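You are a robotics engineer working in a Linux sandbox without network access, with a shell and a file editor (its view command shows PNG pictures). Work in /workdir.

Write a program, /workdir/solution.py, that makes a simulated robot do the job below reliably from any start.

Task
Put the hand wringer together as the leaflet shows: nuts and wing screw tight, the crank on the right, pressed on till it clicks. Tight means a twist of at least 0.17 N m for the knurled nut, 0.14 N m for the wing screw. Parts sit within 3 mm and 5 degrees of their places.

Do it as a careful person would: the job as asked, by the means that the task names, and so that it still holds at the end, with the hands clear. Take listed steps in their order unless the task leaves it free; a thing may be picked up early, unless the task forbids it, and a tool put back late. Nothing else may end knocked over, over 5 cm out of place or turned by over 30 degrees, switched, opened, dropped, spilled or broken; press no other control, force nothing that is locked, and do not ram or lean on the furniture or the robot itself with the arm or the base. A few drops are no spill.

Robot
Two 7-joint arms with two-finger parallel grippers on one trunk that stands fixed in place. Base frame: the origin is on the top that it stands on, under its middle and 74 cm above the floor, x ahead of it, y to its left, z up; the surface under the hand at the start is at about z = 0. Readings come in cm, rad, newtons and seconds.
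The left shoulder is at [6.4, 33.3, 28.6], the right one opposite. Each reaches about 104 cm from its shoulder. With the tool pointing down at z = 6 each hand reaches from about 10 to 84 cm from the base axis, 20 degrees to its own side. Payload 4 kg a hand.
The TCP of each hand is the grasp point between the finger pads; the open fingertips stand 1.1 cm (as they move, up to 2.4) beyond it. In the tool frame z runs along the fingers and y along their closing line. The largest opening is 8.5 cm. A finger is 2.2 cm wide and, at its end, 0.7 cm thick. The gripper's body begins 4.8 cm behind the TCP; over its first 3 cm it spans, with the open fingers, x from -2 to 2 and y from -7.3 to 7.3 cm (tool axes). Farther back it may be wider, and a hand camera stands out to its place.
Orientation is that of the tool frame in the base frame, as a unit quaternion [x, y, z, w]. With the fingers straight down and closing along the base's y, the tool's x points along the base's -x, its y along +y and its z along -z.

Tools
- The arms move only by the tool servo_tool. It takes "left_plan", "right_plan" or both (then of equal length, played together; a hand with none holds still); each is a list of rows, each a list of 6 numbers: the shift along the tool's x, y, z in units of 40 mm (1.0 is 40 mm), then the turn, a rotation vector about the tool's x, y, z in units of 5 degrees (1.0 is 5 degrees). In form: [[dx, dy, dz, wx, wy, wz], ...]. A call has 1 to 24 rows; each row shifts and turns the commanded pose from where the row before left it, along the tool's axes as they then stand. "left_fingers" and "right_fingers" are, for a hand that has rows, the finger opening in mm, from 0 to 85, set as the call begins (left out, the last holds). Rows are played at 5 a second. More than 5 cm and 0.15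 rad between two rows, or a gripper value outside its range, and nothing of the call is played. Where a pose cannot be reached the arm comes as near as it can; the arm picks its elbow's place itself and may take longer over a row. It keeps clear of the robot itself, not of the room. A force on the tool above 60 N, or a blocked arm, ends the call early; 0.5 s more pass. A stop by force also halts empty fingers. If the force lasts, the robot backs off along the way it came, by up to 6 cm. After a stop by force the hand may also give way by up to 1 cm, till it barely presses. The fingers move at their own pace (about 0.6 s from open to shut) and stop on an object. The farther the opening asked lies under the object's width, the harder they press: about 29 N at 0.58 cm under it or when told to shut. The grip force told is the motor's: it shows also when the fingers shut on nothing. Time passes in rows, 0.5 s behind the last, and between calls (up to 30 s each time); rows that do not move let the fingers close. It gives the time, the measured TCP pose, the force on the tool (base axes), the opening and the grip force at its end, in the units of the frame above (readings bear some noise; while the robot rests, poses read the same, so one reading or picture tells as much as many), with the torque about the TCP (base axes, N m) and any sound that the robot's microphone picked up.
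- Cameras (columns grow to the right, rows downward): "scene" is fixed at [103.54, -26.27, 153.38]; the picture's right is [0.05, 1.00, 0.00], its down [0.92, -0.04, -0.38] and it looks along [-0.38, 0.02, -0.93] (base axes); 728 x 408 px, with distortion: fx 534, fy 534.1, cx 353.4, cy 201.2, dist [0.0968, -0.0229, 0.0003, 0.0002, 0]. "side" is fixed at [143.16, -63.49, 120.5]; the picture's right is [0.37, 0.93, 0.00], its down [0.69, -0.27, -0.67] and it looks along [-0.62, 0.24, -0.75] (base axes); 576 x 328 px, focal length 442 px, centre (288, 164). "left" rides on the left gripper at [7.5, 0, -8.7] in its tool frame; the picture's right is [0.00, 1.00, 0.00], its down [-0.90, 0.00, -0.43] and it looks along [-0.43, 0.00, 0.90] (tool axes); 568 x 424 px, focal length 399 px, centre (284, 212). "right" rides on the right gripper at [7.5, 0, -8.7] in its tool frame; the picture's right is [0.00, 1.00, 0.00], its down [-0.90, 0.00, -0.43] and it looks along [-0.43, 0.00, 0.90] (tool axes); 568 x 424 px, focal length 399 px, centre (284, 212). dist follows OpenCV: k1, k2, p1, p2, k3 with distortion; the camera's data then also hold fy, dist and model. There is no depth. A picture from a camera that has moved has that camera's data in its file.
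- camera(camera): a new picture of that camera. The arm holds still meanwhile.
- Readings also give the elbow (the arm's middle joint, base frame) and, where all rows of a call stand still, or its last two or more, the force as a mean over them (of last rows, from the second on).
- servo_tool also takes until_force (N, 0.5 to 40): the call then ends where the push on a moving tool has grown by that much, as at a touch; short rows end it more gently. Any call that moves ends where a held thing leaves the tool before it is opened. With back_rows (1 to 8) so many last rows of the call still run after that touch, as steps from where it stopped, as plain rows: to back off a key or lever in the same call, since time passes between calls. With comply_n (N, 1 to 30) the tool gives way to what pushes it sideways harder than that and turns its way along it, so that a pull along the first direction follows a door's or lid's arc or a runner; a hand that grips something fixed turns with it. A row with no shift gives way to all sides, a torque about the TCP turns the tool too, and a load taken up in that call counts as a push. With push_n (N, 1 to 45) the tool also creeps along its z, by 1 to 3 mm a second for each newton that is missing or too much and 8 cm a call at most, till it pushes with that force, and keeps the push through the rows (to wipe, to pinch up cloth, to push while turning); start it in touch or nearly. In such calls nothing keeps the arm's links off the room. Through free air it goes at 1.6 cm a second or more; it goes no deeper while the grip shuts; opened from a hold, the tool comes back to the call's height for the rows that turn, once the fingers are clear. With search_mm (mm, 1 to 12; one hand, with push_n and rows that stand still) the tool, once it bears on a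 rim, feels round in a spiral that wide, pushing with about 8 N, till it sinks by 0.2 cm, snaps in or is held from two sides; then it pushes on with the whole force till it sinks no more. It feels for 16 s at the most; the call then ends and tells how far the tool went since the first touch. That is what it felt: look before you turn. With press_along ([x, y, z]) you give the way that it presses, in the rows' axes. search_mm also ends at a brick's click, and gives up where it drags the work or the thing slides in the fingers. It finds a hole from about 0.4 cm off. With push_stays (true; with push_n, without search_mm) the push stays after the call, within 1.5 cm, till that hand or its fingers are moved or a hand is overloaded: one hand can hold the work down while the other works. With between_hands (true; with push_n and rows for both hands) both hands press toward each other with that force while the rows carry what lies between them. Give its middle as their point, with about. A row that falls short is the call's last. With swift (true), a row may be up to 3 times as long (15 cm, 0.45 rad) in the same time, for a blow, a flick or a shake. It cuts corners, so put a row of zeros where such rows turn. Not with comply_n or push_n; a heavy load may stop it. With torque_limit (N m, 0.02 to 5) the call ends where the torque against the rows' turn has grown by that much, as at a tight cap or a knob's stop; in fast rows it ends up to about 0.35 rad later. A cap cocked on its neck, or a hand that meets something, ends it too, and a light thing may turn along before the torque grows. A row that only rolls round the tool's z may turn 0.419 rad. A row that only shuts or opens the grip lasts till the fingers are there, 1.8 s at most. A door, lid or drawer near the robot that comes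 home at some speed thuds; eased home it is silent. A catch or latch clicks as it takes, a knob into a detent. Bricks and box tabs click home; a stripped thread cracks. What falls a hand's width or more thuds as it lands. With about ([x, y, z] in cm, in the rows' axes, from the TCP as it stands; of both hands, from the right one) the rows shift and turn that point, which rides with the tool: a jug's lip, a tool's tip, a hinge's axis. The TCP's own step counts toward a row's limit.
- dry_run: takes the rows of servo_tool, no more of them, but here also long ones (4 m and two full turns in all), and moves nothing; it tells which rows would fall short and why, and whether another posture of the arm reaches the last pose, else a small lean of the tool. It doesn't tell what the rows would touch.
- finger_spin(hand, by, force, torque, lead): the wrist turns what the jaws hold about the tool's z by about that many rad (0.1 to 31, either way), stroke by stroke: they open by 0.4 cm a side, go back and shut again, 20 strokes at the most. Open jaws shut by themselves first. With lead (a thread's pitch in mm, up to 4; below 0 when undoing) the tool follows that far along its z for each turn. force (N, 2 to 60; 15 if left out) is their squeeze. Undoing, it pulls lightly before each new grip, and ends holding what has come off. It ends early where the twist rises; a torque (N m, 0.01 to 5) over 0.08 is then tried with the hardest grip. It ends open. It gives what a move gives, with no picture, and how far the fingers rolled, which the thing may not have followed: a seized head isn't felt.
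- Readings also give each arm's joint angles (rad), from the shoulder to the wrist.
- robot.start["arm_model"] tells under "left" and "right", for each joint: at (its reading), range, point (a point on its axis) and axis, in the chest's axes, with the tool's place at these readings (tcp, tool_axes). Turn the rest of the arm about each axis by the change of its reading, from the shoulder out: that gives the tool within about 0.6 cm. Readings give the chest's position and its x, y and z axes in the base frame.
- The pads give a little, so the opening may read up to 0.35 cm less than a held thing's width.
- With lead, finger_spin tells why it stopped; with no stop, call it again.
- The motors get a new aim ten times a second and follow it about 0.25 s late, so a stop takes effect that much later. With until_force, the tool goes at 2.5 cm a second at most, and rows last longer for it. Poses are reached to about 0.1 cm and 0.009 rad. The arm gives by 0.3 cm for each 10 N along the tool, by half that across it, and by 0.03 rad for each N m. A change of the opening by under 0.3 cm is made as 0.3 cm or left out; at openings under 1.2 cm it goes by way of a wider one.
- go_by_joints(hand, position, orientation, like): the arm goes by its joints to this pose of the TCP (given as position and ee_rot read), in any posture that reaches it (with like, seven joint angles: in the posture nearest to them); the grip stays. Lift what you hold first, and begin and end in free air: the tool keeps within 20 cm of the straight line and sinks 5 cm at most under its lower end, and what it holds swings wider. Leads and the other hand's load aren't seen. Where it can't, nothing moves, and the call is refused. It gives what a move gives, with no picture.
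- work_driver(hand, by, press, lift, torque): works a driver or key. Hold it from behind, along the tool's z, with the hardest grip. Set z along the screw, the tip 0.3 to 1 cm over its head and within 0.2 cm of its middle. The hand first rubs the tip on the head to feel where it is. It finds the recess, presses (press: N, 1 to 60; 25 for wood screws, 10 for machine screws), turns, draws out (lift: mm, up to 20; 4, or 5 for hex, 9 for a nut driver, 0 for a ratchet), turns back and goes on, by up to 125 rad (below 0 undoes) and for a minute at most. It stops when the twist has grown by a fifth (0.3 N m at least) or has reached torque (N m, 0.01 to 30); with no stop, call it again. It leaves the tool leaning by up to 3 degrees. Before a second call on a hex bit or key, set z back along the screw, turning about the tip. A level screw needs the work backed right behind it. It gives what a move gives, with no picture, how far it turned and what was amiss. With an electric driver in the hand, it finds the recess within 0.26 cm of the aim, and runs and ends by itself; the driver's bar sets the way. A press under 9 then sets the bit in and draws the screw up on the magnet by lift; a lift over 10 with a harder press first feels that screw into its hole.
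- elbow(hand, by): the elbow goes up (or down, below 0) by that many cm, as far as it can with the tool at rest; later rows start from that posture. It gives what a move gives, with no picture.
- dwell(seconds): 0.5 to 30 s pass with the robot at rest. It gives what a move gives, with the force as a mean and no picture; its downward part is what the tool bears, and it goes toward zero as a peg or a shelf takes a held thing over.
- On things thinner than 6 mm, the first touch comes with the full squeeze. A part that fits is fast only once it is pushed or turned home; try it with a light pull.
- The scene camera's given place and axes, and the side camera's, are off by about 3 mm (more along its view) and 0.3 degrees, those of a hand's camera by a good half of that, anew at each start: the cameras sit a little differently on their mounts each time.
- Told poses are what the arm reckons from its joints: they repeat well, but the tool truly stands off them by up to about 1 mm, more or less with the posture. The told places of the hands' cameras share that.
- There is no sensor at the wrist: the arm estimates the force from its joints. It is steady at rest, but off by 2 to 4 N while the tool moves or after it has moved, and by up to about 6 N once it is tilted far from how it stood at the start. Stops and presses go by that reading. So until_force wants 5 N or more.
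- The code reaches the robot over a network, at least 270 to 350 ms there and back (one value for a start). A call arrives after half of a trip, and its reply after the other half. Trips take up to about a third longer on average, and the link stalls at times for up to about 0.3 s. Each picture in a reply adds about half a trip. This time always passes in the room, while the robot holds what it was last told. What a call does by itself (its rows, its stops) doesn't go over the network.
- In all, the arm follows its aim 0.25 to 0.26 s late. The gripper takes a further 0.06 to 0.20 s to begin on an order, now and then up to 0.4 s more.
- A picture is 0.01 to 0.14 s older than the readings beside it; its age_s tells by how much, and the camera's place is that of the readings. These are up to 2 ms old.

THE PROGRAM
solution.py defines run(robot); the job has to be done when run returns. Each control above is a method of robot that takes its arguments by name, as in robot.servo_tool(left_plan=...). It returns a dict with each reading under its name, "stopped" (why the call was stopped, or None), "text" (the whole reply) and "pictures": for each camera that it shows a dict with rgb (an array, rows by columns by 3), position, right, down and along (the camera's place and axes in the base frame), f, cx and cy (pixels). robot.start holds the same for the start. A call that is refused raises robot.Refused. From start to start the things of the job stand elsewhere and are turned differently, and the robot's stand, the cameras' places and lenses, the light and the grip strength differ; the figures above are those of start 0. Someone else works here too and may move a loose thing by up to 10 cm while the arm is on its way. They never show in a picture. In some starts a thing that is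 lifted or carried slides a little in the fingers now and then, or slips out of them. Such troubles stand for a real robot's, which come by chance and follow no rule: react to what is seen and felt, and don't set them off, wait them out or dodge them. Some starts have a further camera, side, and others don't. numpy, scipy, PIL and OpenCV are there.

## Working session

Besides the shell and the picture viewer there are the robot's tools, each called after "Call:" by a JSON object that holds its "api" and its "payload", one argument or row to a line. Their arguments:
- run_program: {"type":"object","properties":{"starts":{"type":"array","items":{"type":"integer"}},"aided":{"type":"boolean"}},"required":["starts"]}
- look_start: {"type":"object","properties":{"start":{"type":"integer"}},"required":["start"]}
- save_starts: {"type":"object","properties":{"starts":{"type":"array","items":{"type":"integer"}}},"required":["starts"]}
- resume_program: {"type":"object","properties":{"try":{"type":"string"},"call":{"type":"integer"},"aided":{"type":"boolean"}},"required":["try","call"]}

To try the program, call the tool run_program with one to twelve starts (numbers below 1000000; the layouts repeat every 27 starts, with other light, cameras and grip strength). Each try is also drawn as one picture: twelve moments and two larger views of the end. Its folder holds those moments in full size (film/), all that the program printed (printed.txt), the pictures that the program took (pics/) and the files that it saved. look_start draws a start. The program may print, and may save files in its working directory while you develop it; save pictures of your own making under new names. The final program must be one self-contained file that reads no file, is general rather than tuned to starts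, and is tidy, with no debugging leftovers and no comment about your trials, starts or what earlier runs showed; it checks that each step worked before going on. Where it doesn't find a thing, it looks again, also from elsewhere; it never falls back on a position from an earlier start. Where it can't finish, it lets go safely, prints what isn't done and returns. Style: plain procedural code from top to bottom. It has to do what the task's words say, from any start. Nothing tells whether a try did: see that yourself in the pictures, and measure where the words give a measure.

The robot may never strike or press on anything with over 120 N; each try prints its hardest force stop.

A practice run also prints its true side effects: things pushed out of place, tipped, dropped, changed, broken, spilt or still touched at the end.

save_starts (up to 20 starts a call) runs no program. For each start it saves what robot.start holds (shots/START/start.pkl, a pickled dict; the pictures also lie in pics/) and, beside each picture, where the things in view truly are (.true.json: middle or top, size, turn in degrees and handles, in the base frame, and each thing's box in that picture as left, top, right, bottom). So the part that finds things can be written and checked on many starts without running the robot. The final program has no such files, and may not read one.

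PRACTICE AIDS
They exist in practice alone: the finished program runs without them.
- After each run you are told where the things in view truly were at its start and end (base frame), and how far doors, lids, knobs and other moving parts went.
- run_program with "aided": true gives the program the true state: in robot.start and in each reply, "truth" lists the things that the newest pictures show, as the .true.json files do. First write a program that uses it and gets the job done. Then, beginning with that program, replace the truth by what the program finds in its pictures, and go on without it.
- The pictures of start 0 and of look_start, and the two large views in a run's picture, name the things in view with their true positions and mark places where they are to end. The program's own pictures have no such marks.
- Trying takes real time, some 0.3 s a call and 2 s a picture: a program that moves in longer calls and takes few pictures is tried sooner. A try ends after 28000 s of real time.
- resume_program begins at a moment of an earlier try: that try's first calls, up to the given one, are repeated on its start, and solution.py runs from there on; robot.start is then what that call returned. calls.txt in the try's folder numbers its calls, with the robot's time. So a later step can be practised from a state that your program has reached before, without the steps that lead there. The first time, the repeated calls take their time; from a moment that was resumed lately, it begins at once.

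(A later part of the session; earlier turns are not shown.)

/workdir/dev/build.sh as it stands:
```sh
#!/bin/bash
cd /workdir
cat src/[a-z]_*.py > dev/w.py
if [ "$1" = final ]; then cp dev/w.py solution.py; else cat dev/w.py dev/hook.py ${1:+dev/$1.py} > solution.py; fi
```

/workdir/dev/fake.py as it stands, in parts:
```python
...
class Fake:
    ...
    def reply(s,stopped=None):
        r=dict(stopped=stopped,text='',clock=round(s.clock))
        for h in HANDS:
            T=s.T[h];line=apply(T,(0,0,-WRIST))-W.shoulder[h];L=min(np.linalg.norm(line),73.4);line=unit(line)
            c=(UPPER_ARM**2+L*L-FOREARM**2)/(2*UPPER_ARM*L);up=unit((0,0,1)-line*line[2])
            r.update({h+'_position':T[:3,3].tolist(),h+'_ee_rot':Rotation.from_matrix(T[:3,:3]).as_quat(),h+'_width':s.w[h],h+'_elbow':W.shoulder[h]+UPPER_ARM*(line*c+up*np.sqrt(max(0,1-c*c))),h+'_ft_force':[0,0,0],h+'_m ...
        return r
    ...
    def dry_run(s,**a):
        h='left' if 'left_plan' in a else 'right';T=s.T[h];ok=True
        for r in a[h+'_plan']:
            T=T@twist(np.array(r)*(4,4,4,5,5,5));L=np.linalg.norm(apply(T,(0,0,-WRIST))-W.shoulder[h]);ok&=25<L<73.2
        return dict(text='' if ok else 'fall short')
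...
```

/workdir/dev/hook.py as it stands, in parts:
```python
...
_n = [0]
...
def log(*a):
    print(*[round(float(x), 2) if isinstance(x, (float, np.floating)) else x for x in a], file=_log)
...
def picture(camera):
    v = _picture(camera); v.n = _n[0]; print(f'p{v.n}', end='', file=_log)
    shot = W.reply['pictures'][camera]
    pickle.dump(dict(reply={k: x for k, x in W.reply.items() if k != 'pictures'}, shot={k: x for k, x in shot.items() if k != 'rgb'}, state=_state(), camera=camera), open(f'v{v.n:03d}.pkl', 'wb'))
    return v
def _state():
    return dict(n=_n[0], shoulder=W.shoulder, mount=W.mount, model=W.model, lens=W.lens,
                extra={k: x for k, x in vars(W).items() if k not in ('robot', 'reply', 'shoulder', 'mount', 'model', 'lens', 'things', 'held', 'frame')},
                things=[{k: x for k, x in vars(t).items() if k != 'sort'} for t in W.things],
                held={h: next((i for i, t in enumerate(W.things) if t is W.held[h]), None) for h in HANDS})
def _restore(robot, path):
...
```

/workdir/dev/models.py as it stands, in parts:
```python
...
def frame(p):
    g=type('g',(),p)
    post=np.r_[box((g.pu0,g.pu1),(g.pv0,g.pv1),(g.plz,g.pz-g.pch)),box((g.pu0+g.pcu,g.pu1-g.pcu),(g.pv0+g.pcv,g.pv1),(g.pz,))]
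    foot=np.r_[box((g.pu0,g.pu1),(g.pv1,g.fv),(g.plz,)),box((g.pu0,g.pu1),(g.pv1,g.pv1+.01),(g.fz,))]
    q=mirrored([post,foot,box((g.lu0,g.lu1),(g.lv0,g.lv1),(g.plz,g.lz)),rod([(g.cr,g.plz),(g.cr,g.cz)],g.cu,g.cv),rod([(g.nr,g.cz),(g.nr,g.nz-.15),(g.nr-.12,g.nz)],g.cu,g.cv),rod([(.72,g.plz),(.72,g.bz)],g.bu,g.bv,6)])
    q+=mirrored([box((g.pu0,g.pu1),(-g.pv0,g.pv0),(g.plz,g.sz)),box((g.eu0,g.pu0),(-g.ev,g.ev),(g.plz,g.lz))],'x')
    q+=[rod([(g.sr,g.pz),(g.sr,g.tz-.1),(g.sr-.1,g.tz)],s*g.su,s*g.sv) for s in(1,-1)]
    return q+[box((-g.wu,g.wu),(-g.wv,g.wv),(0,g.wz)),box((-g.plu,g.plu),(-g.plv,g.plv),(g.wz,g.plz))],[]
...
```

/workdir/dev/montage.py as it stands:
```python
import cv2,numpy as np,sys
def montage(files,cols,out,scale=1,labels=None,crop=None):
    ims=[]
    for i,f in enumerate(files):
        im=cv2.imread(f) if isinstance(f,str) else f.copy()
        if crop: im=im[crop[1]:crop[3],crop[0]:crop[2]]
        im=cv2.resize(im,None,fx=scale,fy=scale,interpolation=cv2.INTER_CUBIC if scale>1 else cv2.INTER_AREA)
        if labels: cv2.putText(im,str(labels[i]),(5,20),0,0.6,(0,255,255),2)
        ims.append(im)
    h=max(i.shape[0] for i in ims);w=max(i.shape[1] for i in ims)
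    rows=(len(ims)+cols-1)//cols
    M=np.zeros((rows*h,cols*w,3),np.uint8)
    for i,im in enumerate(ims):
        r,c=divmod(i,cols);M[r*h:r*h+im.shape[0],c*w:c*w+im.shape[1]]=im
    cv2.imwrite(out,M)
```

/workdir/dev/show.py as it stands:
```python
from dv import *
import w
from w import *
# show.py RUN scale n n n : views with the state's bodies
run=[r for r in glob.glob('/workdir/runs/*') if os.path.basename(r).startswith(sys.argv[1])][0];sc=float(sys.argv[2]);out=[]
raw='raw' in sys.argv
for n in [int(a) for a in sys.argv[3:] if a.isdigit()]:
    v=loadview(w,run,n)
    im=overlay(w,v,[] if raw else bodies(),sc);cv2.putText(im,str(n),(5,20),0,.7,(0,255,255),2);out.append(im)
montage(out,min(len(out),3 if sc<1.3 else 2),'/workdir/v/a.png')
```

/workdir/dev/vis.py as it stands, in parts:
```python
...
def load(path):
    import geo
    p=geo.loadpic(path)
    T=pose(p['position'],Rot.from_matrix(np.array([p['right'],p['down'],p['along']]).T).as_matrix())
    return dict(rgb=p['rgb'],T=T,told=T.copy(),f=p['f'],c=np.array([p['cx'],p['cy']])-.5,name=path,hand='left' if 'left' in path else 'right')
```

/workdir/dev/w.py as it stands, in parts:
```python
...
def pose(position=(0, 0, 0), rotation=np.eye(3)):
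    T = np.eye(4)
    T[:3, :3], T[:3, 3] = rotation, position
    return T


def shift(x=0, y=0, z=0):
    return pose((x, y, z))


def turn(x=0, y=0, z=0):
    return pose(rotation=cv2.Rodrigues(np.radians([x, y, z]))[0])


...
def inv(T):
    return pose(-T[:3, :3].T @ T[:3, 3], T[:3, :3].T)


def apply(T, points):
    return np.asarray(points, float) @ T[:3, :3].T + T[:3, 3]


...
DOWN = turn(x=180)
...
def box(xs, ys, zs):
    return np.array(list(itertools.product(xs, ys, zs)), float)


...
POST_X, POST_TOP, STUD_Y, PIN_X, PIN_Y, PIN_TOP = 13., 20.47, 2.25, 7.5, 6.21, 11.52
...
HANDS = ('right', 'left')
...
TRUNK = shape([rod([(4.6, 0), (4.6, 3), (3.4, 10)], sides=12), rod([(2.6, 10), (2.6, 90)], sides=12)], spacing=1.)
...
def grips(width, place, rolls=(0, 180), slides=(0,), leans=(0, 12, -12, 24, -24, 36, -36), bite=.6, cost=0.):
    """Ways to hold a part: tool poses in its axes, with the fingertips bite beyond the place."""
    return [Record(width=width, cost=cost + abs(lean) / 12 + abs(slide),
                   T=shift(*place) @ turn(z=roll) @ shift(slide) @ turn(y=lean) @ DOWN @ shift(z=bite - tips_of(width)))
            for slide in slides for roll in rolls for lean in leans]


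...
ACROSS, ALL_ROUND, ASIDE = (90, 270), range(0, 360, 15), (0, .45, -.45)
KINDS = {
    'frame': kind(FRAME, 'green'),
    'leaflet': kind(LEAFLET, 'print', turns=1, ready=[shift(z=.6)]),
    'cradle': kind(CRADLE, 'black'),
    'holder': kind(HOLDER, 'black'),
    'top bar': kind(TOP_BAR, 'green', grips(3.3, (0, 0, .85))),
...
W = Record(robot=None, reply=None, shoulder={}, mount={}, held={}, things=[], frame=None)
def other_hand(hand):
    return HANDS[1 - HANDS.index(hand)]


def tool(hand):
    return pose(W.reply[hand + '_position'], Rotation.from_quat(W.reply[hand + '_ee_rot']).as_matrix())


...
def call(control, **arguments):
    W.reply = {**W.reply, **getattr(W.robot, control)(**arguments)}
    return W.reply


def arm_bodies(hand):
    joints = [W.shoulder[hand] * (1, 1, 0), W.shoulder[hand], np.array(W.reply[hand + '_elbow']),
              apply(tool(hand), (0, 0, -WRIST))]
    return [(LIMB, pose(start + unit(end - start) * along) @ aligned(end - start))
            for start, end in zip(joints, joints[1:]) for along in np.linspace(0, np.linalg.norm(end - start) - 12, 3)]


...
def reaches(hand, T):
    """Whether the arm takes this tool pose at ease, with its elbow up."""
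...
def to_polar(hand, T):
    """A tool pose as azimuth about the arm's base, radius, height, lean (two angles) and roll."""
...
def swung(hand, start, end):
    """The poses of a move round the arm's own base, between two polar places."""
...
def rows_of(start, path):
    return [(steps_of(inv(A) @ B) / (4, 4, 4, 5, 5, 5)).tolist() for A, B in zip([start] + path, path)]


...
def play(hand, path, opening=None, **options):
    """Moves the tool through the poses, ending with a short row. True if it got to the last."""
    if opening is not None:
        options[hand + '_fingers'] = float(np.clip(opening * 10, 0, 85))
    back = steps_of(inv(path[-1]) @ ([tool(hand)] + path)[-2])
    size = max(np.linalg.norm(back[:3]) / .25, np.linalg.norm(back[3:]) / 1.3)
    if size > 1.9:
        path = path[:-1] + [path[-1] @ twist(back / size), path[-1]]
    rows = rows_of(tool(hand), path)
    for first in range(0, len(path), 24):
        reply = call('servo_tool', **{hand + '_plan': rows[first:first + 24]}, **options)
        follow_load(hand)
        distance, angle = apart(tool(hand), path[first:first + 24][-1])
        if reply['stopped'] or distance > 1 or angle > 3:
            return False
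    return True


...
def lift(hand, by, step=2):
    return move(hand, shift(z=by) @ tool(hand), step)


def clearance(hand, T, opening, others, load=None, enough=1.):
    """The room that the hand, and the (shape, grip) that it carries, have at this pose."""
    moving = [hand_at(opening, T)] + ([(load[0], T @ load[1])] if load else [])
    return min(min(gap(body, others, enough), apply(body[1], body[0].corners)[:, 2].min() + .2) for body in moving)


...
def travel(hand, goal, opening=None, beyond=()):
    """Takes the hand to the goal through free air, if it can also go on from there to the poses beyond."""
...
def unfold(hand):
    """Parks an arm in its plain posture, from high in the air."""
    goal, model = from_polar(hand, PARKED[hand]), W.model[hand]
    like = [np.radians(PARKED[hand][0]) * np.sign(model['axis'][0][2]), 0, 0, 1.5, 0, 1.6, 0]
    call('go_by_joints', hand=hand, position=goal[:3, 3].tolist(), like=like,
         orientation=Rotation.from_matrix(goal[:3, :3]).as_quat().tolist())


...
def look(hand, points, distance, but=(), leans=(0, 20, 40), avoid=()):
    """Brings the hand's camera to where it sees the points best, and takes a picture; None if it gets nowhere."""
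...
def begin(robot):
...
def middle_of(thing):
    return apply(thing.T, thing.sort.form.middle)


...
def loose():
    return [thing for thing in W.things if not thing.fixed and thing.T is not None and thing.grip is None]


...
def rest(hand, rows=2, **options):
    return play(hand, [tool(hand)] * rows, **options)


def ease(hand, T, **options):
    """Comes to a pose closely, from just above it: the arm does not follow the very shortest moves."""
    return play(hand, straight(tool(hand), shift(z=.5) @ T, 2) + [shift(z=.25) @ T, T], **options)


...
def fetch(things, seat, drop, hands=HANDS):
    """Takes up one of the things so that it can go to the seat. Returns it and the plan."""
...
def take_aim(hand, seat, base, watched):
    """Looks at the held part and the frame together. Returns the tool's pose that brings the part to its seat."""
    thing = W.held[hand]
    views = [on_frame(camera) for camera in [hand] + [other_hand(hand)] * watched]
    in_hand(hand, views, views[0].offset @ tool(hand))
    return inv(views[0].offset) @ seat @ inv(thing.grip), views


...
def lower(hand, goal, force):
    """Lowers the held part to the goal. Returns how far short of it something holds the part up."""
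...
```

```bash
cd /workdir && python3 -c "
import json
d=json.load(open('shots/0/pics/000_scene.true.json')) if __import__('os').path.exists('shots/0/pics/000_scene.true.json') else None
print(type(d)); 
for t in (d if isinstance(d,list) else d.get('things',d)): print(str(t)[:260])
"; cat dev/dv.py; python3 dev/show.py 015_start9 1.2 raw 126 129 132 135
```

```text
<class 'dict'>
{'name': 'drip pan', 'centre': [29.6, 10.6, 0.8], 'size': [22.0, 5.8, 1.6], 'yaw': 131.0, 'tilt': 0, 'foot_top_z': [0.0, 1.6], 'box': [430, 134, 489, 190]}
{'name': 'bearing block', 'centre': [22.1, -22.1, 2.8], 'size': [2.9, 3.6, 5.6], 'yaw': 104.0, 'tilt': 0, 'foot_top_z': [0.0, 5.7], 'box': [357, 133, 361, 151]}
{'name': 'bearing block', 'centre': [17.7, -26.6, 2.8], 'size': [2.9, 3.6, 5.6], 'yaw': 131.0, 'tilt': 0, 'foot_top_z': [0.0, 5.7], 'box': [333, 121, 348, 142]}
{'name': 'long roller', 'centre': [67.3, -40.2, 2.2], 'size': [3.6, 3.6, 31.6], 'yaw': -135.0, 'tilt': 90, 'foot_top_z': [0.4, 4.0], 'box': [260, 246, 339, 329]}
{'name': 'short roller', 'centre': [42.6, -15.4, 2.2], 'size': [3.6, 3.6, 29.6], 'yaw': -135.0, 'tilt': 90, 'foot_top_z': [0.4, 4.0], 'box': [347, 168, 413, 237]}
{'name': 'pressure block', 'centre': [25.1, -14.1, 1.5], 'size': [2.9, 3.6, 3.0], 'yaw': 134.0, 'tilt': 0, 'foot_top_z': [0.0, 3.0], 'box': [373, 146, 388, 160]}
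{'name': 'pressure block', 'centre': [11.4, -14.4, 1.5], 'size': [2.9, 3.6, 3.0], 'yaw': 150.0, 'tilt': 0, 'foot_top_z': [0.0, 3.0], 'box': [370, 109, 384, 123]}
{'name': 'coil spring', 'centre': [18.4, -18.8, 1.1], 'size': [1.8, 1.7, 2.2], 'yaw': 100.0, 'tilt': 0, 'foot_top_z': [0.0, 2.2], 'box': [362, 132, 368, 139]}
{'name': 'coil spring', 'centre': [6.5, -17.4, 1.1], 'size': [1.8, 1.7, 2.2], 'yaw': 159.0, 'tilt': 0, 'foot_top_z': [0.0, 2.2], 'box': [365, 99, 369, 107]}
{'name': 'pressure bar', 'centre': [56.9, -15.7, 0.8], 'size': [29.0, 3.4, 1.5], 'yaw': 131.0, 'tilt': 0, 'foot_top_z': [0.0, 1.5], 'box': [345, 214, 419, 285]}
{'name': 'thrust pad', 'centre': [31.7, -14.6, 0.5], 'size': [2.4, 2.3, 1.0], 'yaw': 167.0, 'tilt': 0, 'foot_top_z': [0.0, 1.0], 'box': [378, 168, 385, 176]}
{'name': 'top bar', 'centre': [79.4, -40.2, 1.0], 'size': [29.0, 6.2, 2.0], 'yaw': 140.0, 'tilt': 0, 'foot_top_z': [0.0, 2.0], 'box': [259, 283, 341, 381]}
{'name': 'feed board', 'centre': [67.7, -50.0, 0.6], 'size': [20.0, 5.2, 1.1], 'yaw': 138.0, 'tilt': 0, 'foot_top_z': [0.0, 1.1], 'box': [236, 259, 297, 324]}
{'name': 'feed board', 'centre': [61.5, -60.3, 0.6], 'size': [20.0, 5.2, 1.1], 'yaw': 144.0, 'tilt': 0, 'foot_top_z': [0.0, 1.1], 'box': [202, 239, 260, 305]}
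{'name': 'knurled nut', 'centre': [14.1, -23.1, 0.8], 'size': [2.5, 2.5, 1.6], 'yaw': 156.0, 'tilt': 0, 'foot_top_z': [0.0, 1.6], 'box': [347, 120, 355, 128]}
{'name': 'knurled nut', 'centre': [19.1, 5.8, 0.8], 'size': [2.5, 2.5, 1.6], 'yaw': 148.0, 'tilt': 0, 'foot_top_z': [0.0, 1.6], 'box': [437, 130, 445, 138]}
import sys; sys.path.insert(0,'/workdir/dev')
import numpy as np, cv2, pickle, glob, time, os
from montage import montage
np.set_printoptions(precision=2,suppress=True,linewidth=190)
def overlay(w,view,items,scale=2,others=(),labels=None):
    im=cv2.resize(np.clip(view.image[:,:,::-1],0,255).astype(np.uint8),None,fx=scale,fy=scale,interpolation=cv2.INTER_CUBIC)
    for k,(sh,T) in enumerate(items):
        idx=w.outline(view,sh,T,[o for o in list(items)+list(others) if o[1] is not T])
        uv=w.project(view,w.apply(T,sh.points[idx]))
        for u in uv:
            cv2.circle(im,tuple(((u+.5)*scale*8-4).astype(int)),7,(255,0,255),-1,cv2.LINE_AA,3)
        if labels and len(uv): cv2.putText(im,labels[k],tuple((uv.mean(0)*scale).astype(int)),0,.45,(255,0,0),1)
    return im
def fmt(T):
    from scipy.spatial.transform import Rotation as R
    return f"{T[:3,3]} {R.from_matrix(T[:3,:3]).as_euler('xyz',degrees=True)}"
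import json
def loadshot(path):
    d=json.load(open(path.replace('.png','.json')))
    d={k:(np.array(v,float) if isinstance(v,list) else v) for k,v in d.items()}
    d['rgb']=cv2.imread(path)[:,:,::-1].copy()
    return d
def loadview(w,run,n):
    """view n of a run; sets the program's state to that moment"""
    run=glob.glob(f'/workdir/runs/{run:03d}_*')[0] if isinstance(run,int) else run
    p=pickle.load(open(f'{run}/v{n:03d}.pkl','rb'));s=p['state'];W=w.W
    for k in ('shoulder','mount','model','lens'): setattr(W,k,s[k])
    for k,x in s['extra'].items(): setattr(W,k,x)
    W.things=[w.Record(sort=w.KINDS[t['name']],**t) for t in s['things']]
    W.held={h:None if i is None else W.things[i] for h,i in s['held'].items()}
    W.frame=next((t for t in W.things if t.name=='frame'),None)
    W.reply=p['reply'];shot=dict(p['shot'])
    cands=[f for f in sorted(glob.glob(f"{run}/pics/*_{p['camera']}.json")) if np.allclose(json.load(open(f))['position'],shot['position'],atol=1e-6)]
    order=[m for m in views_of(run) if m<=n and (lambda q:q['camera']==p['camera'] and np.allclose(q['shot']['position'],shot['position'],atol=1e-6))(pickle.load(open(f'{run}/v{m:03d}.pkl','rb')))] if len(cands)>1 else [n]
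    cands=[c for c in cands if '/000_' not in c] or cands
    shot['rgb']=cv2.imread(cands[min(len(order),len(cands))-1].replace('.json','.png'))[:,:,::-1].copy()
    old=W.robot;W.robot=w.Record(camera=lambda camera:dict(pictures={camera:shot}))
    v=w.picture(p['camera']);W.robot=old;v.n=n
    return v
def views_of(run):
    run=glob.glob(f'/workdir/runs/{run:03d}_*')[0] if isinstance(run,int) else run
    return sorted(int(os.path.basename(f)[1:-4]) for f in glob.glob(f'{run}/v[0-9]*.pkl'))
```

View /workdir/v/a.png

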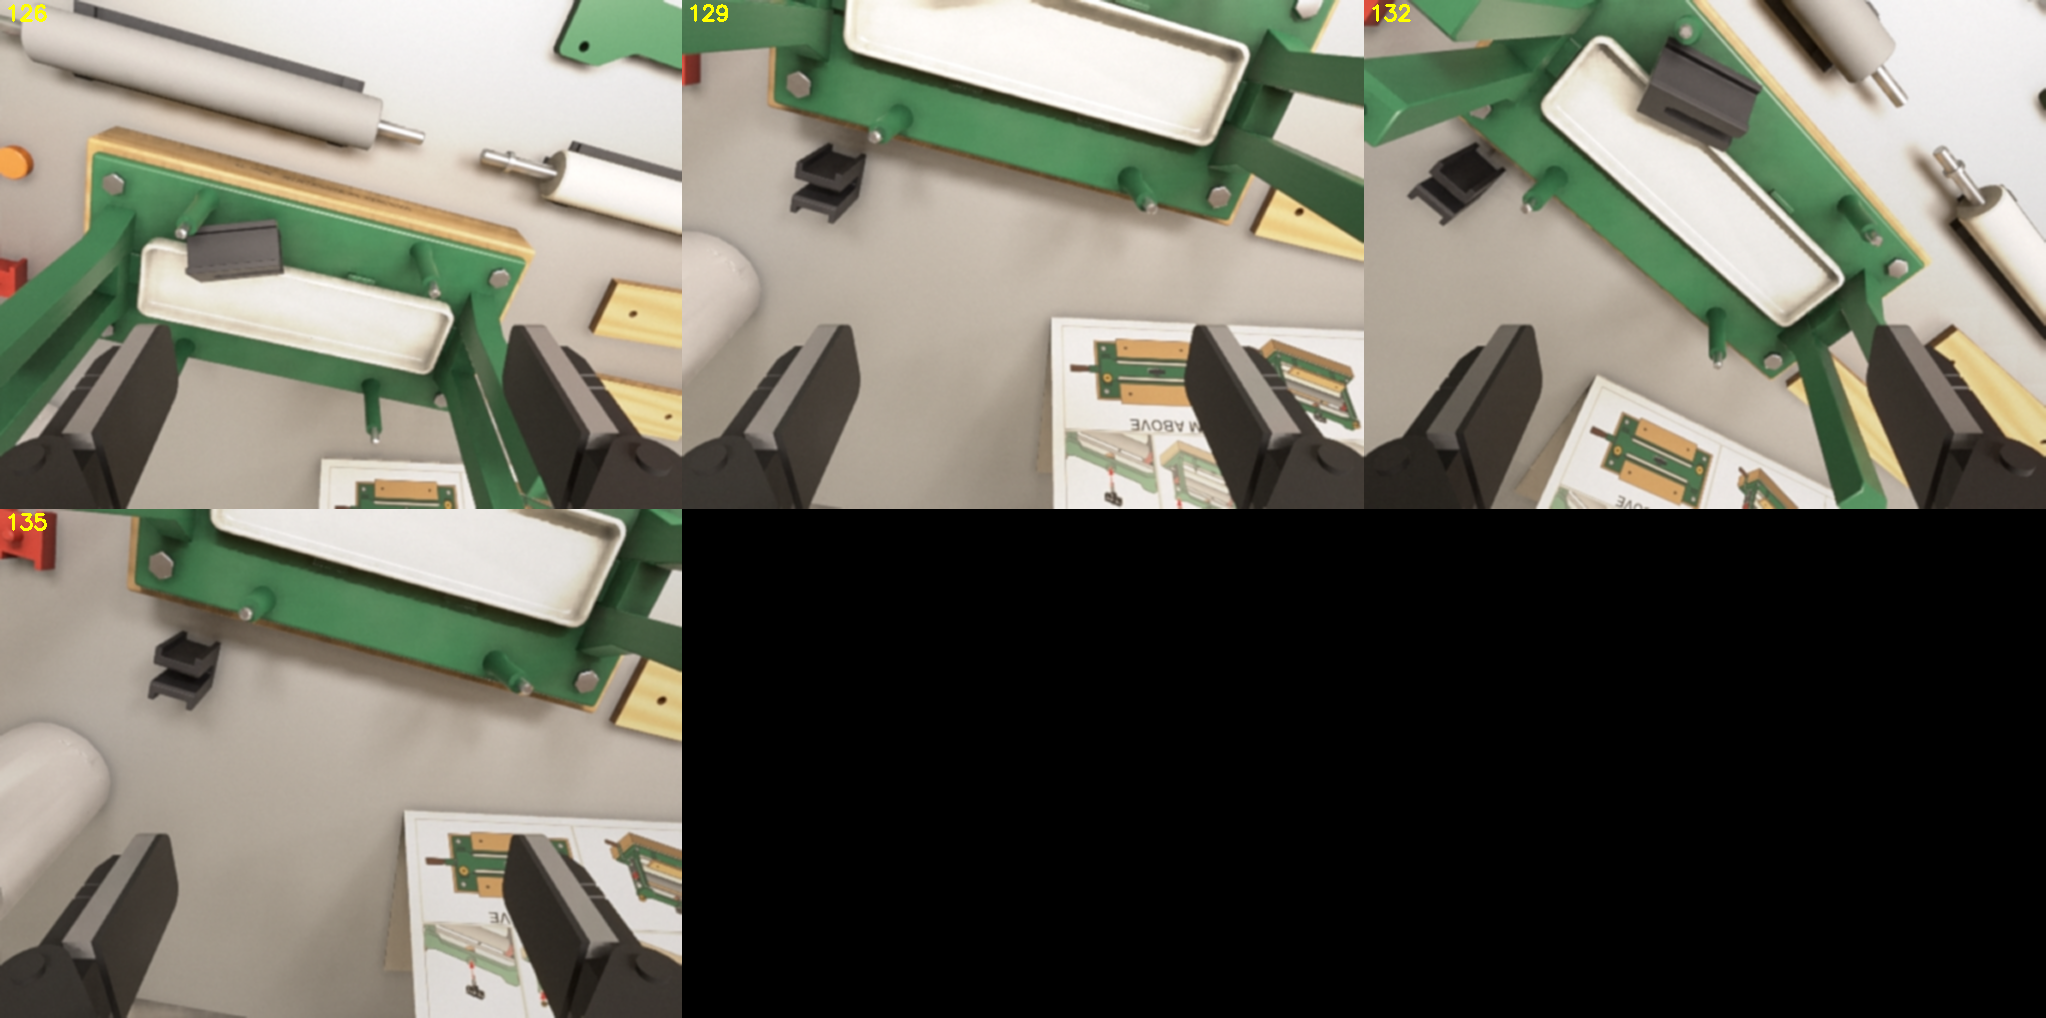

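```bash
cd /workdir
python3 - <<'E'
import re
p='/workdir/dev/hook.py'; s=open(p).read()
s=s.replace("""    shot = W.reply['pictures'][camera]
""","""    shot = W.reply['pictures'][camera]
    _truth()
""")
s+='''
_NAMES = {'coil spring': 'spring', 'hand crank': 'crank'}
def _truth(names=None):
    """logs truth minus belief for held things (frame axes)"""
    if not W.reply.get('truth') or W.frame is None or W.frame.T is None: return
    for thing in W.things:
        if thing.T is not None and (thing.grip is not None or names and thing.name in names):
            same = [t for t in W.reply['truth'] if _NAMES.get(t['name'], t['name']) == thing.name]
            if same:
                t = min(same, key=lambda t: np.linalg.norm(np.array(t['centre']) - middle_of(thing)))
                d = W.frame.T[:3, :3].T @ (np.array(t['centre']) - middle_of(thing))
                log(' TRUE', thing.name, apply(inv(W.frame.T), t['centre']).round(2), 'off', d.round(2), 'tilt', t['tilt'], 'yaw', t['yaw'])
'''
open(p,'w').write(s)
E
cat > dev/x_c.py <<'E'
def _main(robot):
    _restore(robot, '/workdir/runs/015_start20/s12.pkl')
    KINDS['knurled nut'].holds = grips(2.46, (0, 0, 1.1), ALL_ROUND, leans=(0,))
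    for end in (-1, 1):
        log('===== nut', end, _n[0])
        pickle.dump(_state(), open(f's{12 + (end > 0)}.pkl', 'wb'))
        seat = W.frame.T @ shift(end * POST_X, end * STUD_Y, 22.73)
        things = [thing for thing in loose() if thing.name == 'knurled nut']
        thing, plan = fetch(things, seat, .01, ['right'])
        hand, seat = plan.hand, plan.target
        travel(hand, shift(z=2) @ seat @ inv(thing.grip))
        watched = look('left', apply(seat, box((-1, 1), (-1, 1), (0, 2))), 28, [W.frame, thing], leans=(45, 58)) is not None
        goal = seat @ inv(thing.grip)
        for _ in range(2):
            ease(hand, shift(z=.6) @ goal)
            goal, _ = take_aim(hand, seat, None, watched)
        ease(hand, shift(z=.6) @ goal)
        log('short', lower(hand, shift(z=-1) @ goal, 6))
        call('dwell', seconds=.5); log(W.reply['right_ft_force'], W.reply['right_moment'])
        take_aim(hand, seat, None, watched)
        W.held[hand], thing.grip, thing.fixed = None, None, True
        if end > 0:
            rest(hand, 3, opening=3.5); picture('left'); _truth(['knurled nut'])
            rest(hand, 3, opening=1.7)
        for by in (3.1, 6.3, 31, 31, 31):
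            r = call('finger_spin', hand=hand, by=by, torque=.22, lead=1.0)
            log(r['right_moment'], r['right_joint angles'][6])
            picture('left'); _truth(['knurled nut'])
            if 'twist' in r['text'] or 'torque' in r['text']: break
        thing.T = seat @ shift(z=-1.08)
        lift(hand, 5)
    pickle.dump(_state(), open(f's14.pkl', 'wb'))
    log('===== end', _n[0])
def run(robot):
    import traceback
    try: _main(robot)
    except Exception as e:
        log('CRASH', ''.join(traceback.format_exc().splitlines(True)[-9:])); print(getattr(W, 'step', None), repr(e)[:100])
E
dev/build.sh x_c; tail -2 runs/015_start20/log.txt; tail -2 runs/015_start20/calls.txt | cut -c1-200
```

```text
  sits top bar 0.92 0.88 higher 0.42 [ 0.06 -0.    0.01  0.01  0.13  0.13] [ 0.06 -0.   20.48] [0.01 0.13 0.13]
===== end 12 call 407
406 686.4 s camera
407 686.9 s camera
```

Call:
{"api": "resume_program", "payload": {
  "try": "015_start20",
  "call": 407,
  "aided": true
}}

```text
start 20: the program ran to its end; ended at 1009 s after 214 calls; force stops 1, the hardest at 65 N; side effects: none; picture: runs/016_start20/film.png
truly, at the start (base frame, cm): drip pan middle [29.4, 9.5, 0.8], turned 126.0 degrees; bearing block middle [23.7, -33.6, 2.8], turned 164.0 degrees; bearing block middle [17.3, -24.5, 2.8], turned 144.0 degrees; long roller middle [67.3, -40.2, 2.2], turned -135.0 degrees; short roller middle [42.6, -15.4, 2.2], turned -135.0 degrees; pressure block middle [25.3, -18.4, 1.5], turned 114.0 degrees; pressure block middle [16.3, -12.4, 1.5], turned 103.0 degrees; coil spring middle [13.1, -5.3, 1.1], turned 101.0 degrees; coil spring middle [4.6, -14.2, 1.1], turned 149.0 degrees; pressure bar middle [55.7, -14.9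, 0.8], turned 136.0 degrees; thrust pad middle [27.5, -11.5, 0.5], turned 159.0 degrees; top bar middle [78.6, -37.0, 1.0], turned 136.0 degrees; feed board middle [66.3, -50.6, 0.6], turned 143.0 degrees; feed board middle [59.8, -57.5, 0.6], turned 131.0 degrees; knurled nut middle [6.8, -23.1, 0.8], turned 106.0 degrees; knurled nut middle [15.9, 3.8, 0.8], turned 127.0 degrees
truly, at the end (base frame, cm): drip pan middle [39.6, -31.1, 6.3], turned -45.0 degrees; bearing block middle [30.4, -21.9, 10.7], turned 135.0 degrees; bearing block middle [48.8, -40.3, 10.7], turned 135.0 degrees; long roller middle [38.9, -30.4, 9.7], turned -135.0 degrees; short roller middle [39.6, -31.1, 13.3], turned -135.0 degrees; pressure block middle [30.4, -21.9, 15.3], turned 135.0 degrees; pressure block middle [48.8, -40.3, 15.2], turned 135.0 degrees; coil spring middle [48.3, -40.0, 17.0], turned 30.0 degrees; coil spring middle [19.1, -62.1, 0.8], turned 155.0 degrees; pressure bar middle [39.7, -31.1, 18.3], turned 135.0 degrees; thrust pad middle [39.7, -31.0, 19.1], turned 114.0 degrees; top bar middle [39.5, -31.1, 21.5], turned 135.0 degrees; feed board middle [66.3, -50.6, 0.6], turned 143.0 degrees; feed board middle [59.8, -57.5, 0.6], turned 131.0 degrees; knurled nut middle [6.8, -23.1, 0.8], turned 106.0 degrees; knurled nut middle [50.4, -38.7, 22.5], turned 43.0 degrees
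12 Stuck('the knurled nut is out of reach')
```

```bash
cd /workdir; cat runs/016_start20/log.txt | grep -v "check " | sed -E "s/stops so far: 1, the hardest at 65 N//; s/servo_tool //; s/'//g; s/ +/ /g" | cut -c1-420 | head -70
```

```text
===== nut -1 407
plan knurled nut right 0.0 [41.42 -7.88 2.84] [-179.95 0.14 -56.55]
#409 692.1 {left_plan: 18} [ 38.09 -39.64 37.89] [ 179.98 0.05 -150.08] F[-0.2, 0.4, 2.5] w8.48 g0.1 
#411 698.2 {right_plan: 24, right_fingers: 59.6} [41.36 -7.84 8.75] [179.97 0.04 -56.67] F[0.2, -2.0, 2.0] w6.02 g0.0 
#413 700.2 {right_plan: 3, right_fingers: 38.6} [41.53 -7.86 5.35] [179.97 0.04 -56.67] F[0.5, -0.9, 1.5] w3.87 g0.1 
#414 702.2 {right_plan: 6, until_force: 7} [41.54 -7.91 2.82] [-179.81 0.31 -56.67] F[0.3, -1.8, 2.8] w3.87 g0.1 
#415 704.6 {right_plan: 3, right_fingers: 17.6} [41.54 -7.91 2.85] [-179.81 0.31 -56.67] F[0.2, -1.8, 2.7] w2.43 g18.2 
#416 706.2 {right_plan: 4} [41.56 -7.85 6.84] [-179.81 0.31 -56.67] F[-0.5, -1.3, 1.2] w2.43 g18.0 
p417 TRUE knurled nut [41.53 -7.78 4.75] off [-0. 0.02 0.01] tilt 0 yaw 127.0
 in hand [0.8 0.74] [-0.07 -0. 0.08 -0. 4.28 0. ]
#419 711.7 {right_plan: 17} [-13.13 -2.47 27.82] [-179.88 4.08 -134.67] F[0.0, -0.4, 0.7] w2.43 g18.5 
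#421 717.5 {left_plan: 22, left_fingers: 85.0} [ 2.23 -2.33 33.52] [-157.33 -55.14 153.52] F[1.2, -2.5, -2.7] w8.48 g0.0 
p422 TRUE knurled nut [-13.05 -2.4 25.69] off [-0.09 -0.1 0.05] tilt 4 yaw 48.0
#423 719.5 {right_plan: 3} [-13.19 -2.45 26.31] [ 179.87 4.43 -135.26] F[0.1, -0.9, 2.2] w2.43 g18.2 
p424 TRUE knurled nut [-13.12 -2.33 24.19] off [-0.1 -0.06 0.06] tilt 4 yaw 48.0
 on frame right [0.89 0.48] [ 0.02 -0.04 -0.04 0.04 0.1 0.12]
p425 TRUE knurled nut [-13.12 -2.33 24.29] off [-0.1 -0.06 0.16] tilt 4 yaw 48.0
 on frame left [0.78 0.29] [ 0.05 -0.05 -0.05 0.03 -0.06 0.03]
 in hand [0.89 0.74] [ 0.06 -0. -0.18 0. 1.01 0. ]
#426 722.1 {right_plan: 3} [-13.09 -2.48 26.1 ] [ 180. 5.57 -134.79] F[1.4, -1.5, 2.1] w2.43 g17.6 
p427 TRUE knurled nut [-12.98 -2.33 23.99] off [-0.04 -0. -0.11] tilt 5 yaw 48.0
 on frame right [0.86 0.48] [ 0.02 -0.05 -0.05 0.02 0.1 0.13]
p428 TRUE knurled nut [-12.98 -2.33 23.99] off [-0.04 -0. -0.11] tilt 5 yaw 48.0
 on frame left [0.79 0.29] [ 0.05 -0.05 -0.05 0.03 -0.07 0.03]
 in hand [0.84 0.74] [ 0.02 -0. 0.01 -0. 0.1 0. ]
#429 724.8 {right_plan: 3} [-13.11 -2.44 26.1 ] [ 180. 5.57 -134.79] F[1.5, -0.5, 2.8] w2.43 g18.2 
#430 726.8 {right_plan: 6, until_force: 6} [-13.04 -2.5 25.2 ] [ 180. 5.23 -134.79] F[2.0, -0.9, 3.2] w2.43 g18.4 | stopped in row 6 (right hand): the force on the tool changed by as much as was asked; the commanded pose now lies on the rows line, as far along as the tool got
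#431 728.2 {right_plan: 3, until_force: 6} [-13.04 -2.52 25.19] [ 179.77 5.69 -134.8 ] F[1.4, -0.8, 2.8] w2.43 g18.0 | stopped in row 3 (right hand): the force on the tool changed by as much as was asked; the commanded pose now lies on the rows line, as far along as the tool got
short 0.68
#432 dwell {seconds: 0.5} [903s] 
[1.3, -0.8, 2.6] [0.3, 0.01, 0.2]
p433 TRUE knurled nut [-12.91 -2.4 23.09] off [-0. -0.02 -0.08] tilt 0 yaw 47.0
 on frame right [0.86 0.48] [ 0. -0.04 -0.04 0.04 0.11 0.13]
p434 TRUE knurled nut [-12.91 -2.4 23.09] off [-0. -0.02 -0.08] tilt 0 yaw 47.0
 on frame left [0.8 0.29] [ 0.05 -0.05 -0.05 0.03 -0.07 0.03]
 in hand [0.89 0.78] [ 0.01 0. 0.01 0. 4.79 -0. ]
#435 747.9 finger_spin {hand: right, by: 3.1, torque: 0.22, lead: 1.0} [-13.09 -2.46 25.16] [175.71 2.48 167.05] F[1.1, 0.3, 1.7] w3.65 g0.1 | fingers rolled: 3.107 | strokes: 2
[0.08, 0.26, 0.17] -0.51
p436 TRUE knurled nut [28.9 17.52 0.81] off [0.05 0.02 0.01] tilt 0 yaw 106.0
 TRUE knurled nut [-12.91 -2.4 23.09] off [ 0.02 -0. -0.08] tilt 0 yaw -133.0
#437 780.9 finger_spin {hand: right, by: 6.3, torque: 0.22, lead: 1.0} [-12.99 -2.54 25.14] [174.97 2.56 166.1 ] F[0.3, -0.6, 0.9] w3.78 g0.0 | fingers rolled: 6.301 | strokes: 4
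[0.32, -0.1, 0.15] -0.68
p438 TRUE knurled nut [28.9 17.52 0.81] off [0.05 0.02 0.01] tilt 0 yaw 106.0
 TRUE knurled nut [-12.91 -2.4 22.89] off [ 0.02 0. -0.28] tilt 0 yaw -134.0
#439 844.1 finger_spin {hand: right, by: 31, torque: 0.22, lead: 1.0} [-13.07 -2.55 25.13] [-177.95 -5.17 26.1 ] F[-1.0, 0.3, 1.3] w3.71 g0.0 | fingers rolled: 15.01 | strokes: 6
[0.05, -0.09, 0.05] -2.96
p440 TRUE knurled nut [28.9 17.52 0.81] off [0.05 0.02 0.01] tilt 0 yaw 106.0
 TRUE knurled nut [-12.91 -2.4 22.69] off [ 0.02 0. -0.48] tilt 0 yaw 86.0
#441 922.1 finger_spin {hand: right, by: 31, torque: 0.22, lead: 1.0} [-13.04 -2.54 25.11] [ 179.35 5.55 -138.61] F[0.4, -0.7, 1.1] w3.71 g0.1 | fingers rolled: 13.247 | strokes: 7 | stopped: the twist at the wrist rose to the torque asked for
[0.06, -0.03, 0.02] 0.07
p442 TRUE knurled nut [28.9 17.52 0.81] off [0.05 0.02 0.01] tilt 0 yaw 106.0
 TRUE knurled nut [-12.91 -2.4 22.49] off [ 0.02 0. -0.68] tilt 0 yaw 43.0
#443 924.2 {right_plan: 4} [-13.05 -2.51 30.13] [ 179.24 5.43 -138.62] F[0.9, 0.5, 0.9] w3.71 g0.0 
===== nut 1 443
relay knurled nut
#445 927.5 {right_plan: 9} [-6.44 22.42 41.96] [-179.96 0.16 -174.63] F[-0.1, -1.1, 0.5] w3.71 g0.0 
#446 dry left hand would fall short: row 23, 24 (row 23: the arm would meet the other arm; short by 0.8 cm and 0.0 rad; no clear posture reaches the last pose from here; it does with the tool turned by [-0.262, 0.052, 0.0] rad about the base axes)
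#447 dry left hand would fall short: row 24 (row 24: the arm would meet the robots body; short by 1.8 cm and 0.017 rad; no clear posture reaches the last pose from here; it does with the tool turned by [-0.262, 0.052, 0.0] rad about the base axes)
#448 dry left hand would fall short: row 23, 24 (row 23: the arm would meet the robots body; short by 0.8 cm and 0.0 rad; no clear posture reaches the last pose from here; it does with the tool turned by [-0.262, 0.052, 0.0] rad about the base axes)
#449 dry left hand would fall short: row 24 (row 24: the arm would meet the robots body; short by 1.7 cm and 0.0 rad; no clear posture reaches the last pose from here; it does with the tool turned by [-0.262, 0.052, 0.0] rad about the base axes)
#450 dry left hand would fall short: row 23, 24 (row 23: the arm would meet the other arm; short by 0.8 cm and 0.0 rad; no clear posture reaches the last pose from here; it does with the tool turned by [-0.262, 0.052, 0.0] rad about the base axes)
#451 dry left hand would fall short: row 24 (row 24: the arm would meet the robots body; short by 1.8 cm and 0.017 rad; no clear posture reaches the last pose from here; it does with the tool turned by [-0.262, 0.052, 0.0] rad about the base axes)
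#452 dry left hand would fall short: row 23, 24 (row 23: the arm would meet the robots body; short by 0.8 cm and 0.0 rad; no clear posture reaches the last pose from here; it does with the tool turned by [-0.262, 0.052, 0.0] rad about the base axes)
#453 dry left hand would fall short: row 24 (row 24: the arm would meet the robots body; short by 1.7 cm and 0.0 rad; no clear posture reaches the last pose from here; it does with the tool turned by [-0.262, 0.052, 0.0] rad about the base axes)
#454 dry left hand would fall short: row 23, 24 (row 23: the arm would meet the other arm; short by 0.8 cm and 0.0 rad; no clear posture reaches the last pose from here; it does with the tool turned by [-0.262, 0.052, 0.0] rad about the base axes)
#455 dry left hand would fall short: row 24 (row 24: the arm would meet the robots body; short by 1.8 cm and 0.017 rad; no clear posture reaches the last pose from here; it does with the tool turned by [-0.262, 0.052, 0.0] rad about the base axes)
#456 dry left hand would fall short: row 23, 24 (row 23: the arm would meet the robots body; short by 0.8 cm and 0.0 rad; no clear posture reaches the last pose from here; it does with the tool turned by [-0.262, 0.052, 0.0] rad about the base axes)
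#457 dry left hand would fall short: row 24 (row 24: the arm would meet the robots body; short by 1.7 cm and 0.0 rad; no clear posture reaches the last pose from here; it does with the tool turned by [-0.262, 0.052, 0.0] rad about the base axes)
#458 dry left hand would fall short: row 23, 24 (row 23: the arm would meet the other arm; short by 0.8 cm and 0.0 rad; no clear posture reaches the last pose from here; it does with the tool turned by [-0.262, 0.052, 0.0] rad about the base axes)
#459 dry left hand would fall short: row 24 (row 24: the arm would meet the robots body; short by 1.8 cm and 0.017 rad; no clear posture reaches the last pose from here; it does with the tool turned by [-0.262, 0.052, 0.0] rad about the base axes)
```

```bash
cd /workdir && cat dev/fake.py dev/fake_more.py | cut -c1-220; sed -n 1,200p dev/kin.py | cut -c1-200 | head -70
```

```text
"""kinematic stand-in: checks plans on the layouts. usage: fake.py start... (V=1 for log)"""
from dv import *
import w,truth,traceback,collections
from w import *
V=os.environ.get('V')
w.log=(lambda *a:print(*a)) if V else (lambda *a:notes.append(a) if a[0] in('relay','MISHAP','note') else 0)
w._loc=lambda T:fmt(inv(W.frame.T)@T)
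WIDTH={}
class Fake:
    Refused=ValueError
    def __init__(s):
        s.T={h:from_polar(h,PARKED[h]) for h in HANDS};s.w={h:8.53 for h in HANDS};s.clock=0;s.pics=0
    def reply(s,stopped=None):
        r=dict(stopped=stopped,text='',clock=round(s.clock))
        for h in HANDS:
            T=s.T[h];line=apply(T,(0,0,-WRIST))-W.shoulder[h];L=min(np.linalg.norm(line),73.4);line=unit(line)
            c=(UPPER_ARM**2+L*L-FOREARM**2)/(2*UPPER_ARM*L);up=unit((0,0,1)-line*line[2])
            r.update({h+'_position':T[:3,3].tolist(),h+'_ee_rot':Rotation.from_matrix(T[:3,:3]).as_quat(),h+'_width':s.w[h],h+'_elbow':W.shoulder[h]+UPPER_ARM*(line*c+up*np.sqrt(max(0,1-c*c))),h+'_ft_force':[0,0,0],h+'_m
        return r
    def servo_tool(s,**a):
        h='left' if 'left_plan' in a else 'right';rows=a[h+'_plan'];assert 0<len(rows)<=24
        for r in rows:
            r=np.array(r)*(4,4,4,5,5,5)
            assert np.linalg.norm(r[:3])<=5 and (np.linalg.norm(r[3:])<=8.59 or np.linalg.norm(r[3:5])<.01 and abs(r[5])<24),r
            s.T[h]=s.T[h]@twist(r)
        if h+'_fingers' in a:
            f=a[h+'_fingers']/10;s.w[h]=f+.7 if f<s.w[h] and len(rows)<=4 and not np.abs(rows).max()>1e-6 and f>0 else f
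        s.clock+=len(rows)*.2+1
        return s.reply()
    def dry_run(s,**a):
        h='left' if 'left_plan' in a else 'right';T=s.T[h];ok=True
        for r in a[h+'_plan']:
            T=T@twist(np.array(r)*(4,4,4,5,5,5));L=np.linalg.norm(apply(T,(0,0,-WRIST))-W.shoulder[h]);ok&=25<L<73.2
        return dict(text='' if ok else 'fall short')
def picture(c):
    W.robot.pics+=1
    return Record(camera=c,T=tool(c)@CAMERA if c in HANDS else None,offset=np.eye(4),bodies=[])
w.picture=w.on_frame=picture
w.check_round=lambda *a:True
w.fit=lambda form,T,*a,**k:T
w.support=lambda *a,**k:(1.,1.)
w.sits=lambda *a:True
exec(open('/workdir/dev/fake_more.py').read()) if os.path.exists('/workdir/dev/fake_more.py') else 0
ref=pickle.load(open('/workdir/runs/012_start2/s0.pkl','rb'))
LAY=pickle.load(open('/workdir/dev/layouts.pkl','rb'))
for st in map(int,sys.argv[1:]):
    notes=[];t0=time.time()
    for k in ('shoulder','mount','model','lens'): setattr(W,k,ref[k])
    W.things=[];W.held={h:None for h in HANDS}
    for name,T in LAY[st]: add_thing(name,T.copy())
    W.frame=W.things[0];W.robot=Fake();W.reply=W.robot.reply()
    try:
        for i,step in enumerate(STEPS):
            w.log('=====',i,step[1:2]);attempt(*step)
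        res='ok'
    except Exception as e:
        res=f'step {i} '+(repr(e) if isinstance(e,Stuck) else traceback.format_exc()[-700:])
    print(st,res,f'sim {W.robot.clock:.0f} pics {W.robot.pics} cpu {time.time()-t0:.0f}',[' '.join(map(str,n[:2])).replace('relay ','r:')[:30] for n in notes],flush=True)
_travel=w.travel
def travel(hand,goal,opening=None,beyond=()):
    r=_travel(hand,goal,opening,beyond)
    if not r and os.environ.get('D'):
        held=W.held[hand];load=held and (held.sort.form,held.grip);o=obstacles(hand)
        print('   travel fails',hand,w._loc(tool(hand)),'->',w._loc(goal),'polar',to_polar(hand,tool(hand)),to_polar(hand,goal),'room',[round(clearance(hand,T,width(hand),o,load,3),2) for T in (tool(hand),goal)],'routes'
    return r
w.travel=travel
import numpy as np
from scipy.spatial.transform import Rotation as Rot
def rot(a,t):
    K=np.array([[0,-a[2],a[1]],[a[2],0,-a[0]],[-a[1],a[0],0]])
    return np.eye(3)+np.sin(t)*K+(1-np.cos(t))*K@K
class Arm:
    def __init__(s,start,h):
        m=start['arm_model'][h]; c=np.array([0,0,28.58])
        s.at=np.array(m['at']);s.rng=np.array(m['range']);s.pt=np.array(m['point'])+c
        s.ax=np.array(m['axis']);s.ax/=np.linalg.norm(s.ax,axis=1)[:,None]
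        s.tcp=np.array(m['tcp'])+c; s.R=Rot.from_matrix(np.array(m['tool_axes']).T).as_matrix()
    def fk(s,q):
        R=np.eye(3);t=np.zeros(3);P=[];A=[]
        for i in range(7):
            P.append(R@s.pt[i]+t);A.append(R@s.ax[i])
            Q=rot(s.ax[i],q[i]-s.at[i]); t=t+R@(s.pt[i]-Q@s.pt[i]);R=R@Q
        return R@s.tcp+t,R@s.R,np.array(P),np.array(A)
    def ik(s,p,R,q,it=60,pull=0.0,qn=None):
        q=np.array(q,float)
        for k in range(it):
            p0,R0,P,A=s.fk(q)
            e=np.r_[(p-p0)/30,Rot.from_matrix(R@R0.T).as_rotvec()]
            J=np.r_[np.cross(A,p0-P).T/30,A.T]
            Ji=J.T@np.linalg.inv(J@J.T+1e-4*np.eye(6))
            d=Ji@e
            if pull: d+=(np.eye(7)-Ji@J)@(pull*((0 if qn is None else qn)-q))
            n=np.abs(d).max()
            if n>.3:d*=.3/n
            q=np.clip(q+d,s.rng[:,0]+.03,s.rng[:,1]-.03)
            if np.abs(e).max()<1e-4 and n<1e-3:break
        return q,np.abs(e).max()<2e-3
```

```bash
cd /workdir && grep -h "fall short" runs/01[3-6]*/log.txt | sed -E 's/.*\(row [0-9]+: ([^;]*);.*/\1/' | sort | uniq -c; grep -c . runs/016_start20/log.txt; tail -22 runs/016_start20/log.txt | cut -c1-200 | grep -v dry; ls runs/005_start0/pics | grep png | tr '\n' ' '
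```

```text
      1 joint 1 at its end (1 is at the shoulder)
     44 the arm would meet the other arm
    132 the arm would meet the robot's body
242
CRASH   File "solution.py", line 1338, in _main
    thing, plan = fetch(things, seat, .01, ['right'])
                  ~~~~~^^^^^^^^^^^^^^^^^^^^^^^^^^^^^^
  File "solution.py", line 1115, in fetch
    relay(things[0], alike(things[0], seat), drop)
    ~~~~~^^^^^^^^^^^^^^^^^^^^^^^^^^^^^^^^^^^^^^^^^
  File "solution.py", line 1102, in relay
    raise Stuck(f'the {thing.name} is out of reach')
<run_path>.Stuck: the knurled nut is out of reach

000_left.png 000_right.png 000_scene.png 000_side.png 004_left.png 008_left.png 013_left.png 018_left.png 023_left.png 027_left.png 030_left.png 035_left.png 040_left.png 045_left.png 050_left.png 057_left.png 061_left.png 063_left.png 067_scene.png 070_right.png 075_right.png 080_right.png 084_right.png 089_right.png 094_right.png 099_right.png 104_right.png 108_right.png 113_right.png 118_right.png 122_right.png 127_right.png 
```

```bash
cd /workdir && cat > dev/x_d.py <<'E'
def run(robot):
    begin(robot)
    for hand in ('left', 'right'): unfold(hand)
    rng = np.random.default_rng(int(abs(robot.start['left_position'][0]) * 100))
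    out = []
    while len(out) < 800:
        hand = HANDS[len(out) % 2]
        near = rng.uniform() < .6
        p = (rng.uniform(-12, 35), rng.uniform(-35, 15), rng.uniform(2, 7)) if near else (rng.uniform(15, 80), rng.uniform(-65, 15), rng.choice([3, 3, 12, 25]))
        T = pose(p) @ turn(z=rng.uniform(0, 360)) @ turn(y=rng.choice([0, 15, 30, 45, 60])) @ turn(z=rng.choice([0, 180])) @ DOWN
        far = other_hand(hand)
        if not reaches(hand, T) or clearance(hand, T, 4, [(TRUNK, np.eye(4))] + arm_bodies(far)[:3] + arm_bodies(hand)[:3], enough=.5) < .3: continue
        a, b = to_polar(hand, tool(hand)), to_polar(hand, T)
        c = b + (0, 0, 6, 0, 0, 0)
        path = swung(hand, a, c)
        path = [path[i] for i in sorted(set(np.linspace(len(path) - 1, 0, 22).round().astype(int)))] + [shift(z=3) @ T, T]
        try: text = robot.dry_run(**{hand + '_plan': rows_of(tool(hand), path)})['text']
        except robot.Refused as e: text = 'REFUSED ' + str(e)
        out.append((hand, T, len(path), [l for l in text.split('\n') if 'short' in l or 'REFUSED' in l]))
    pickle.dump(dict(out=out, shoulder=W.shoulder, model=W.model, reply={k: v for k, v in W.reply.items() if k != 'pictures'}), open('map.pkl', 'wb'))
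E
dev/build.sh x_d
```

```text
(no output)
```

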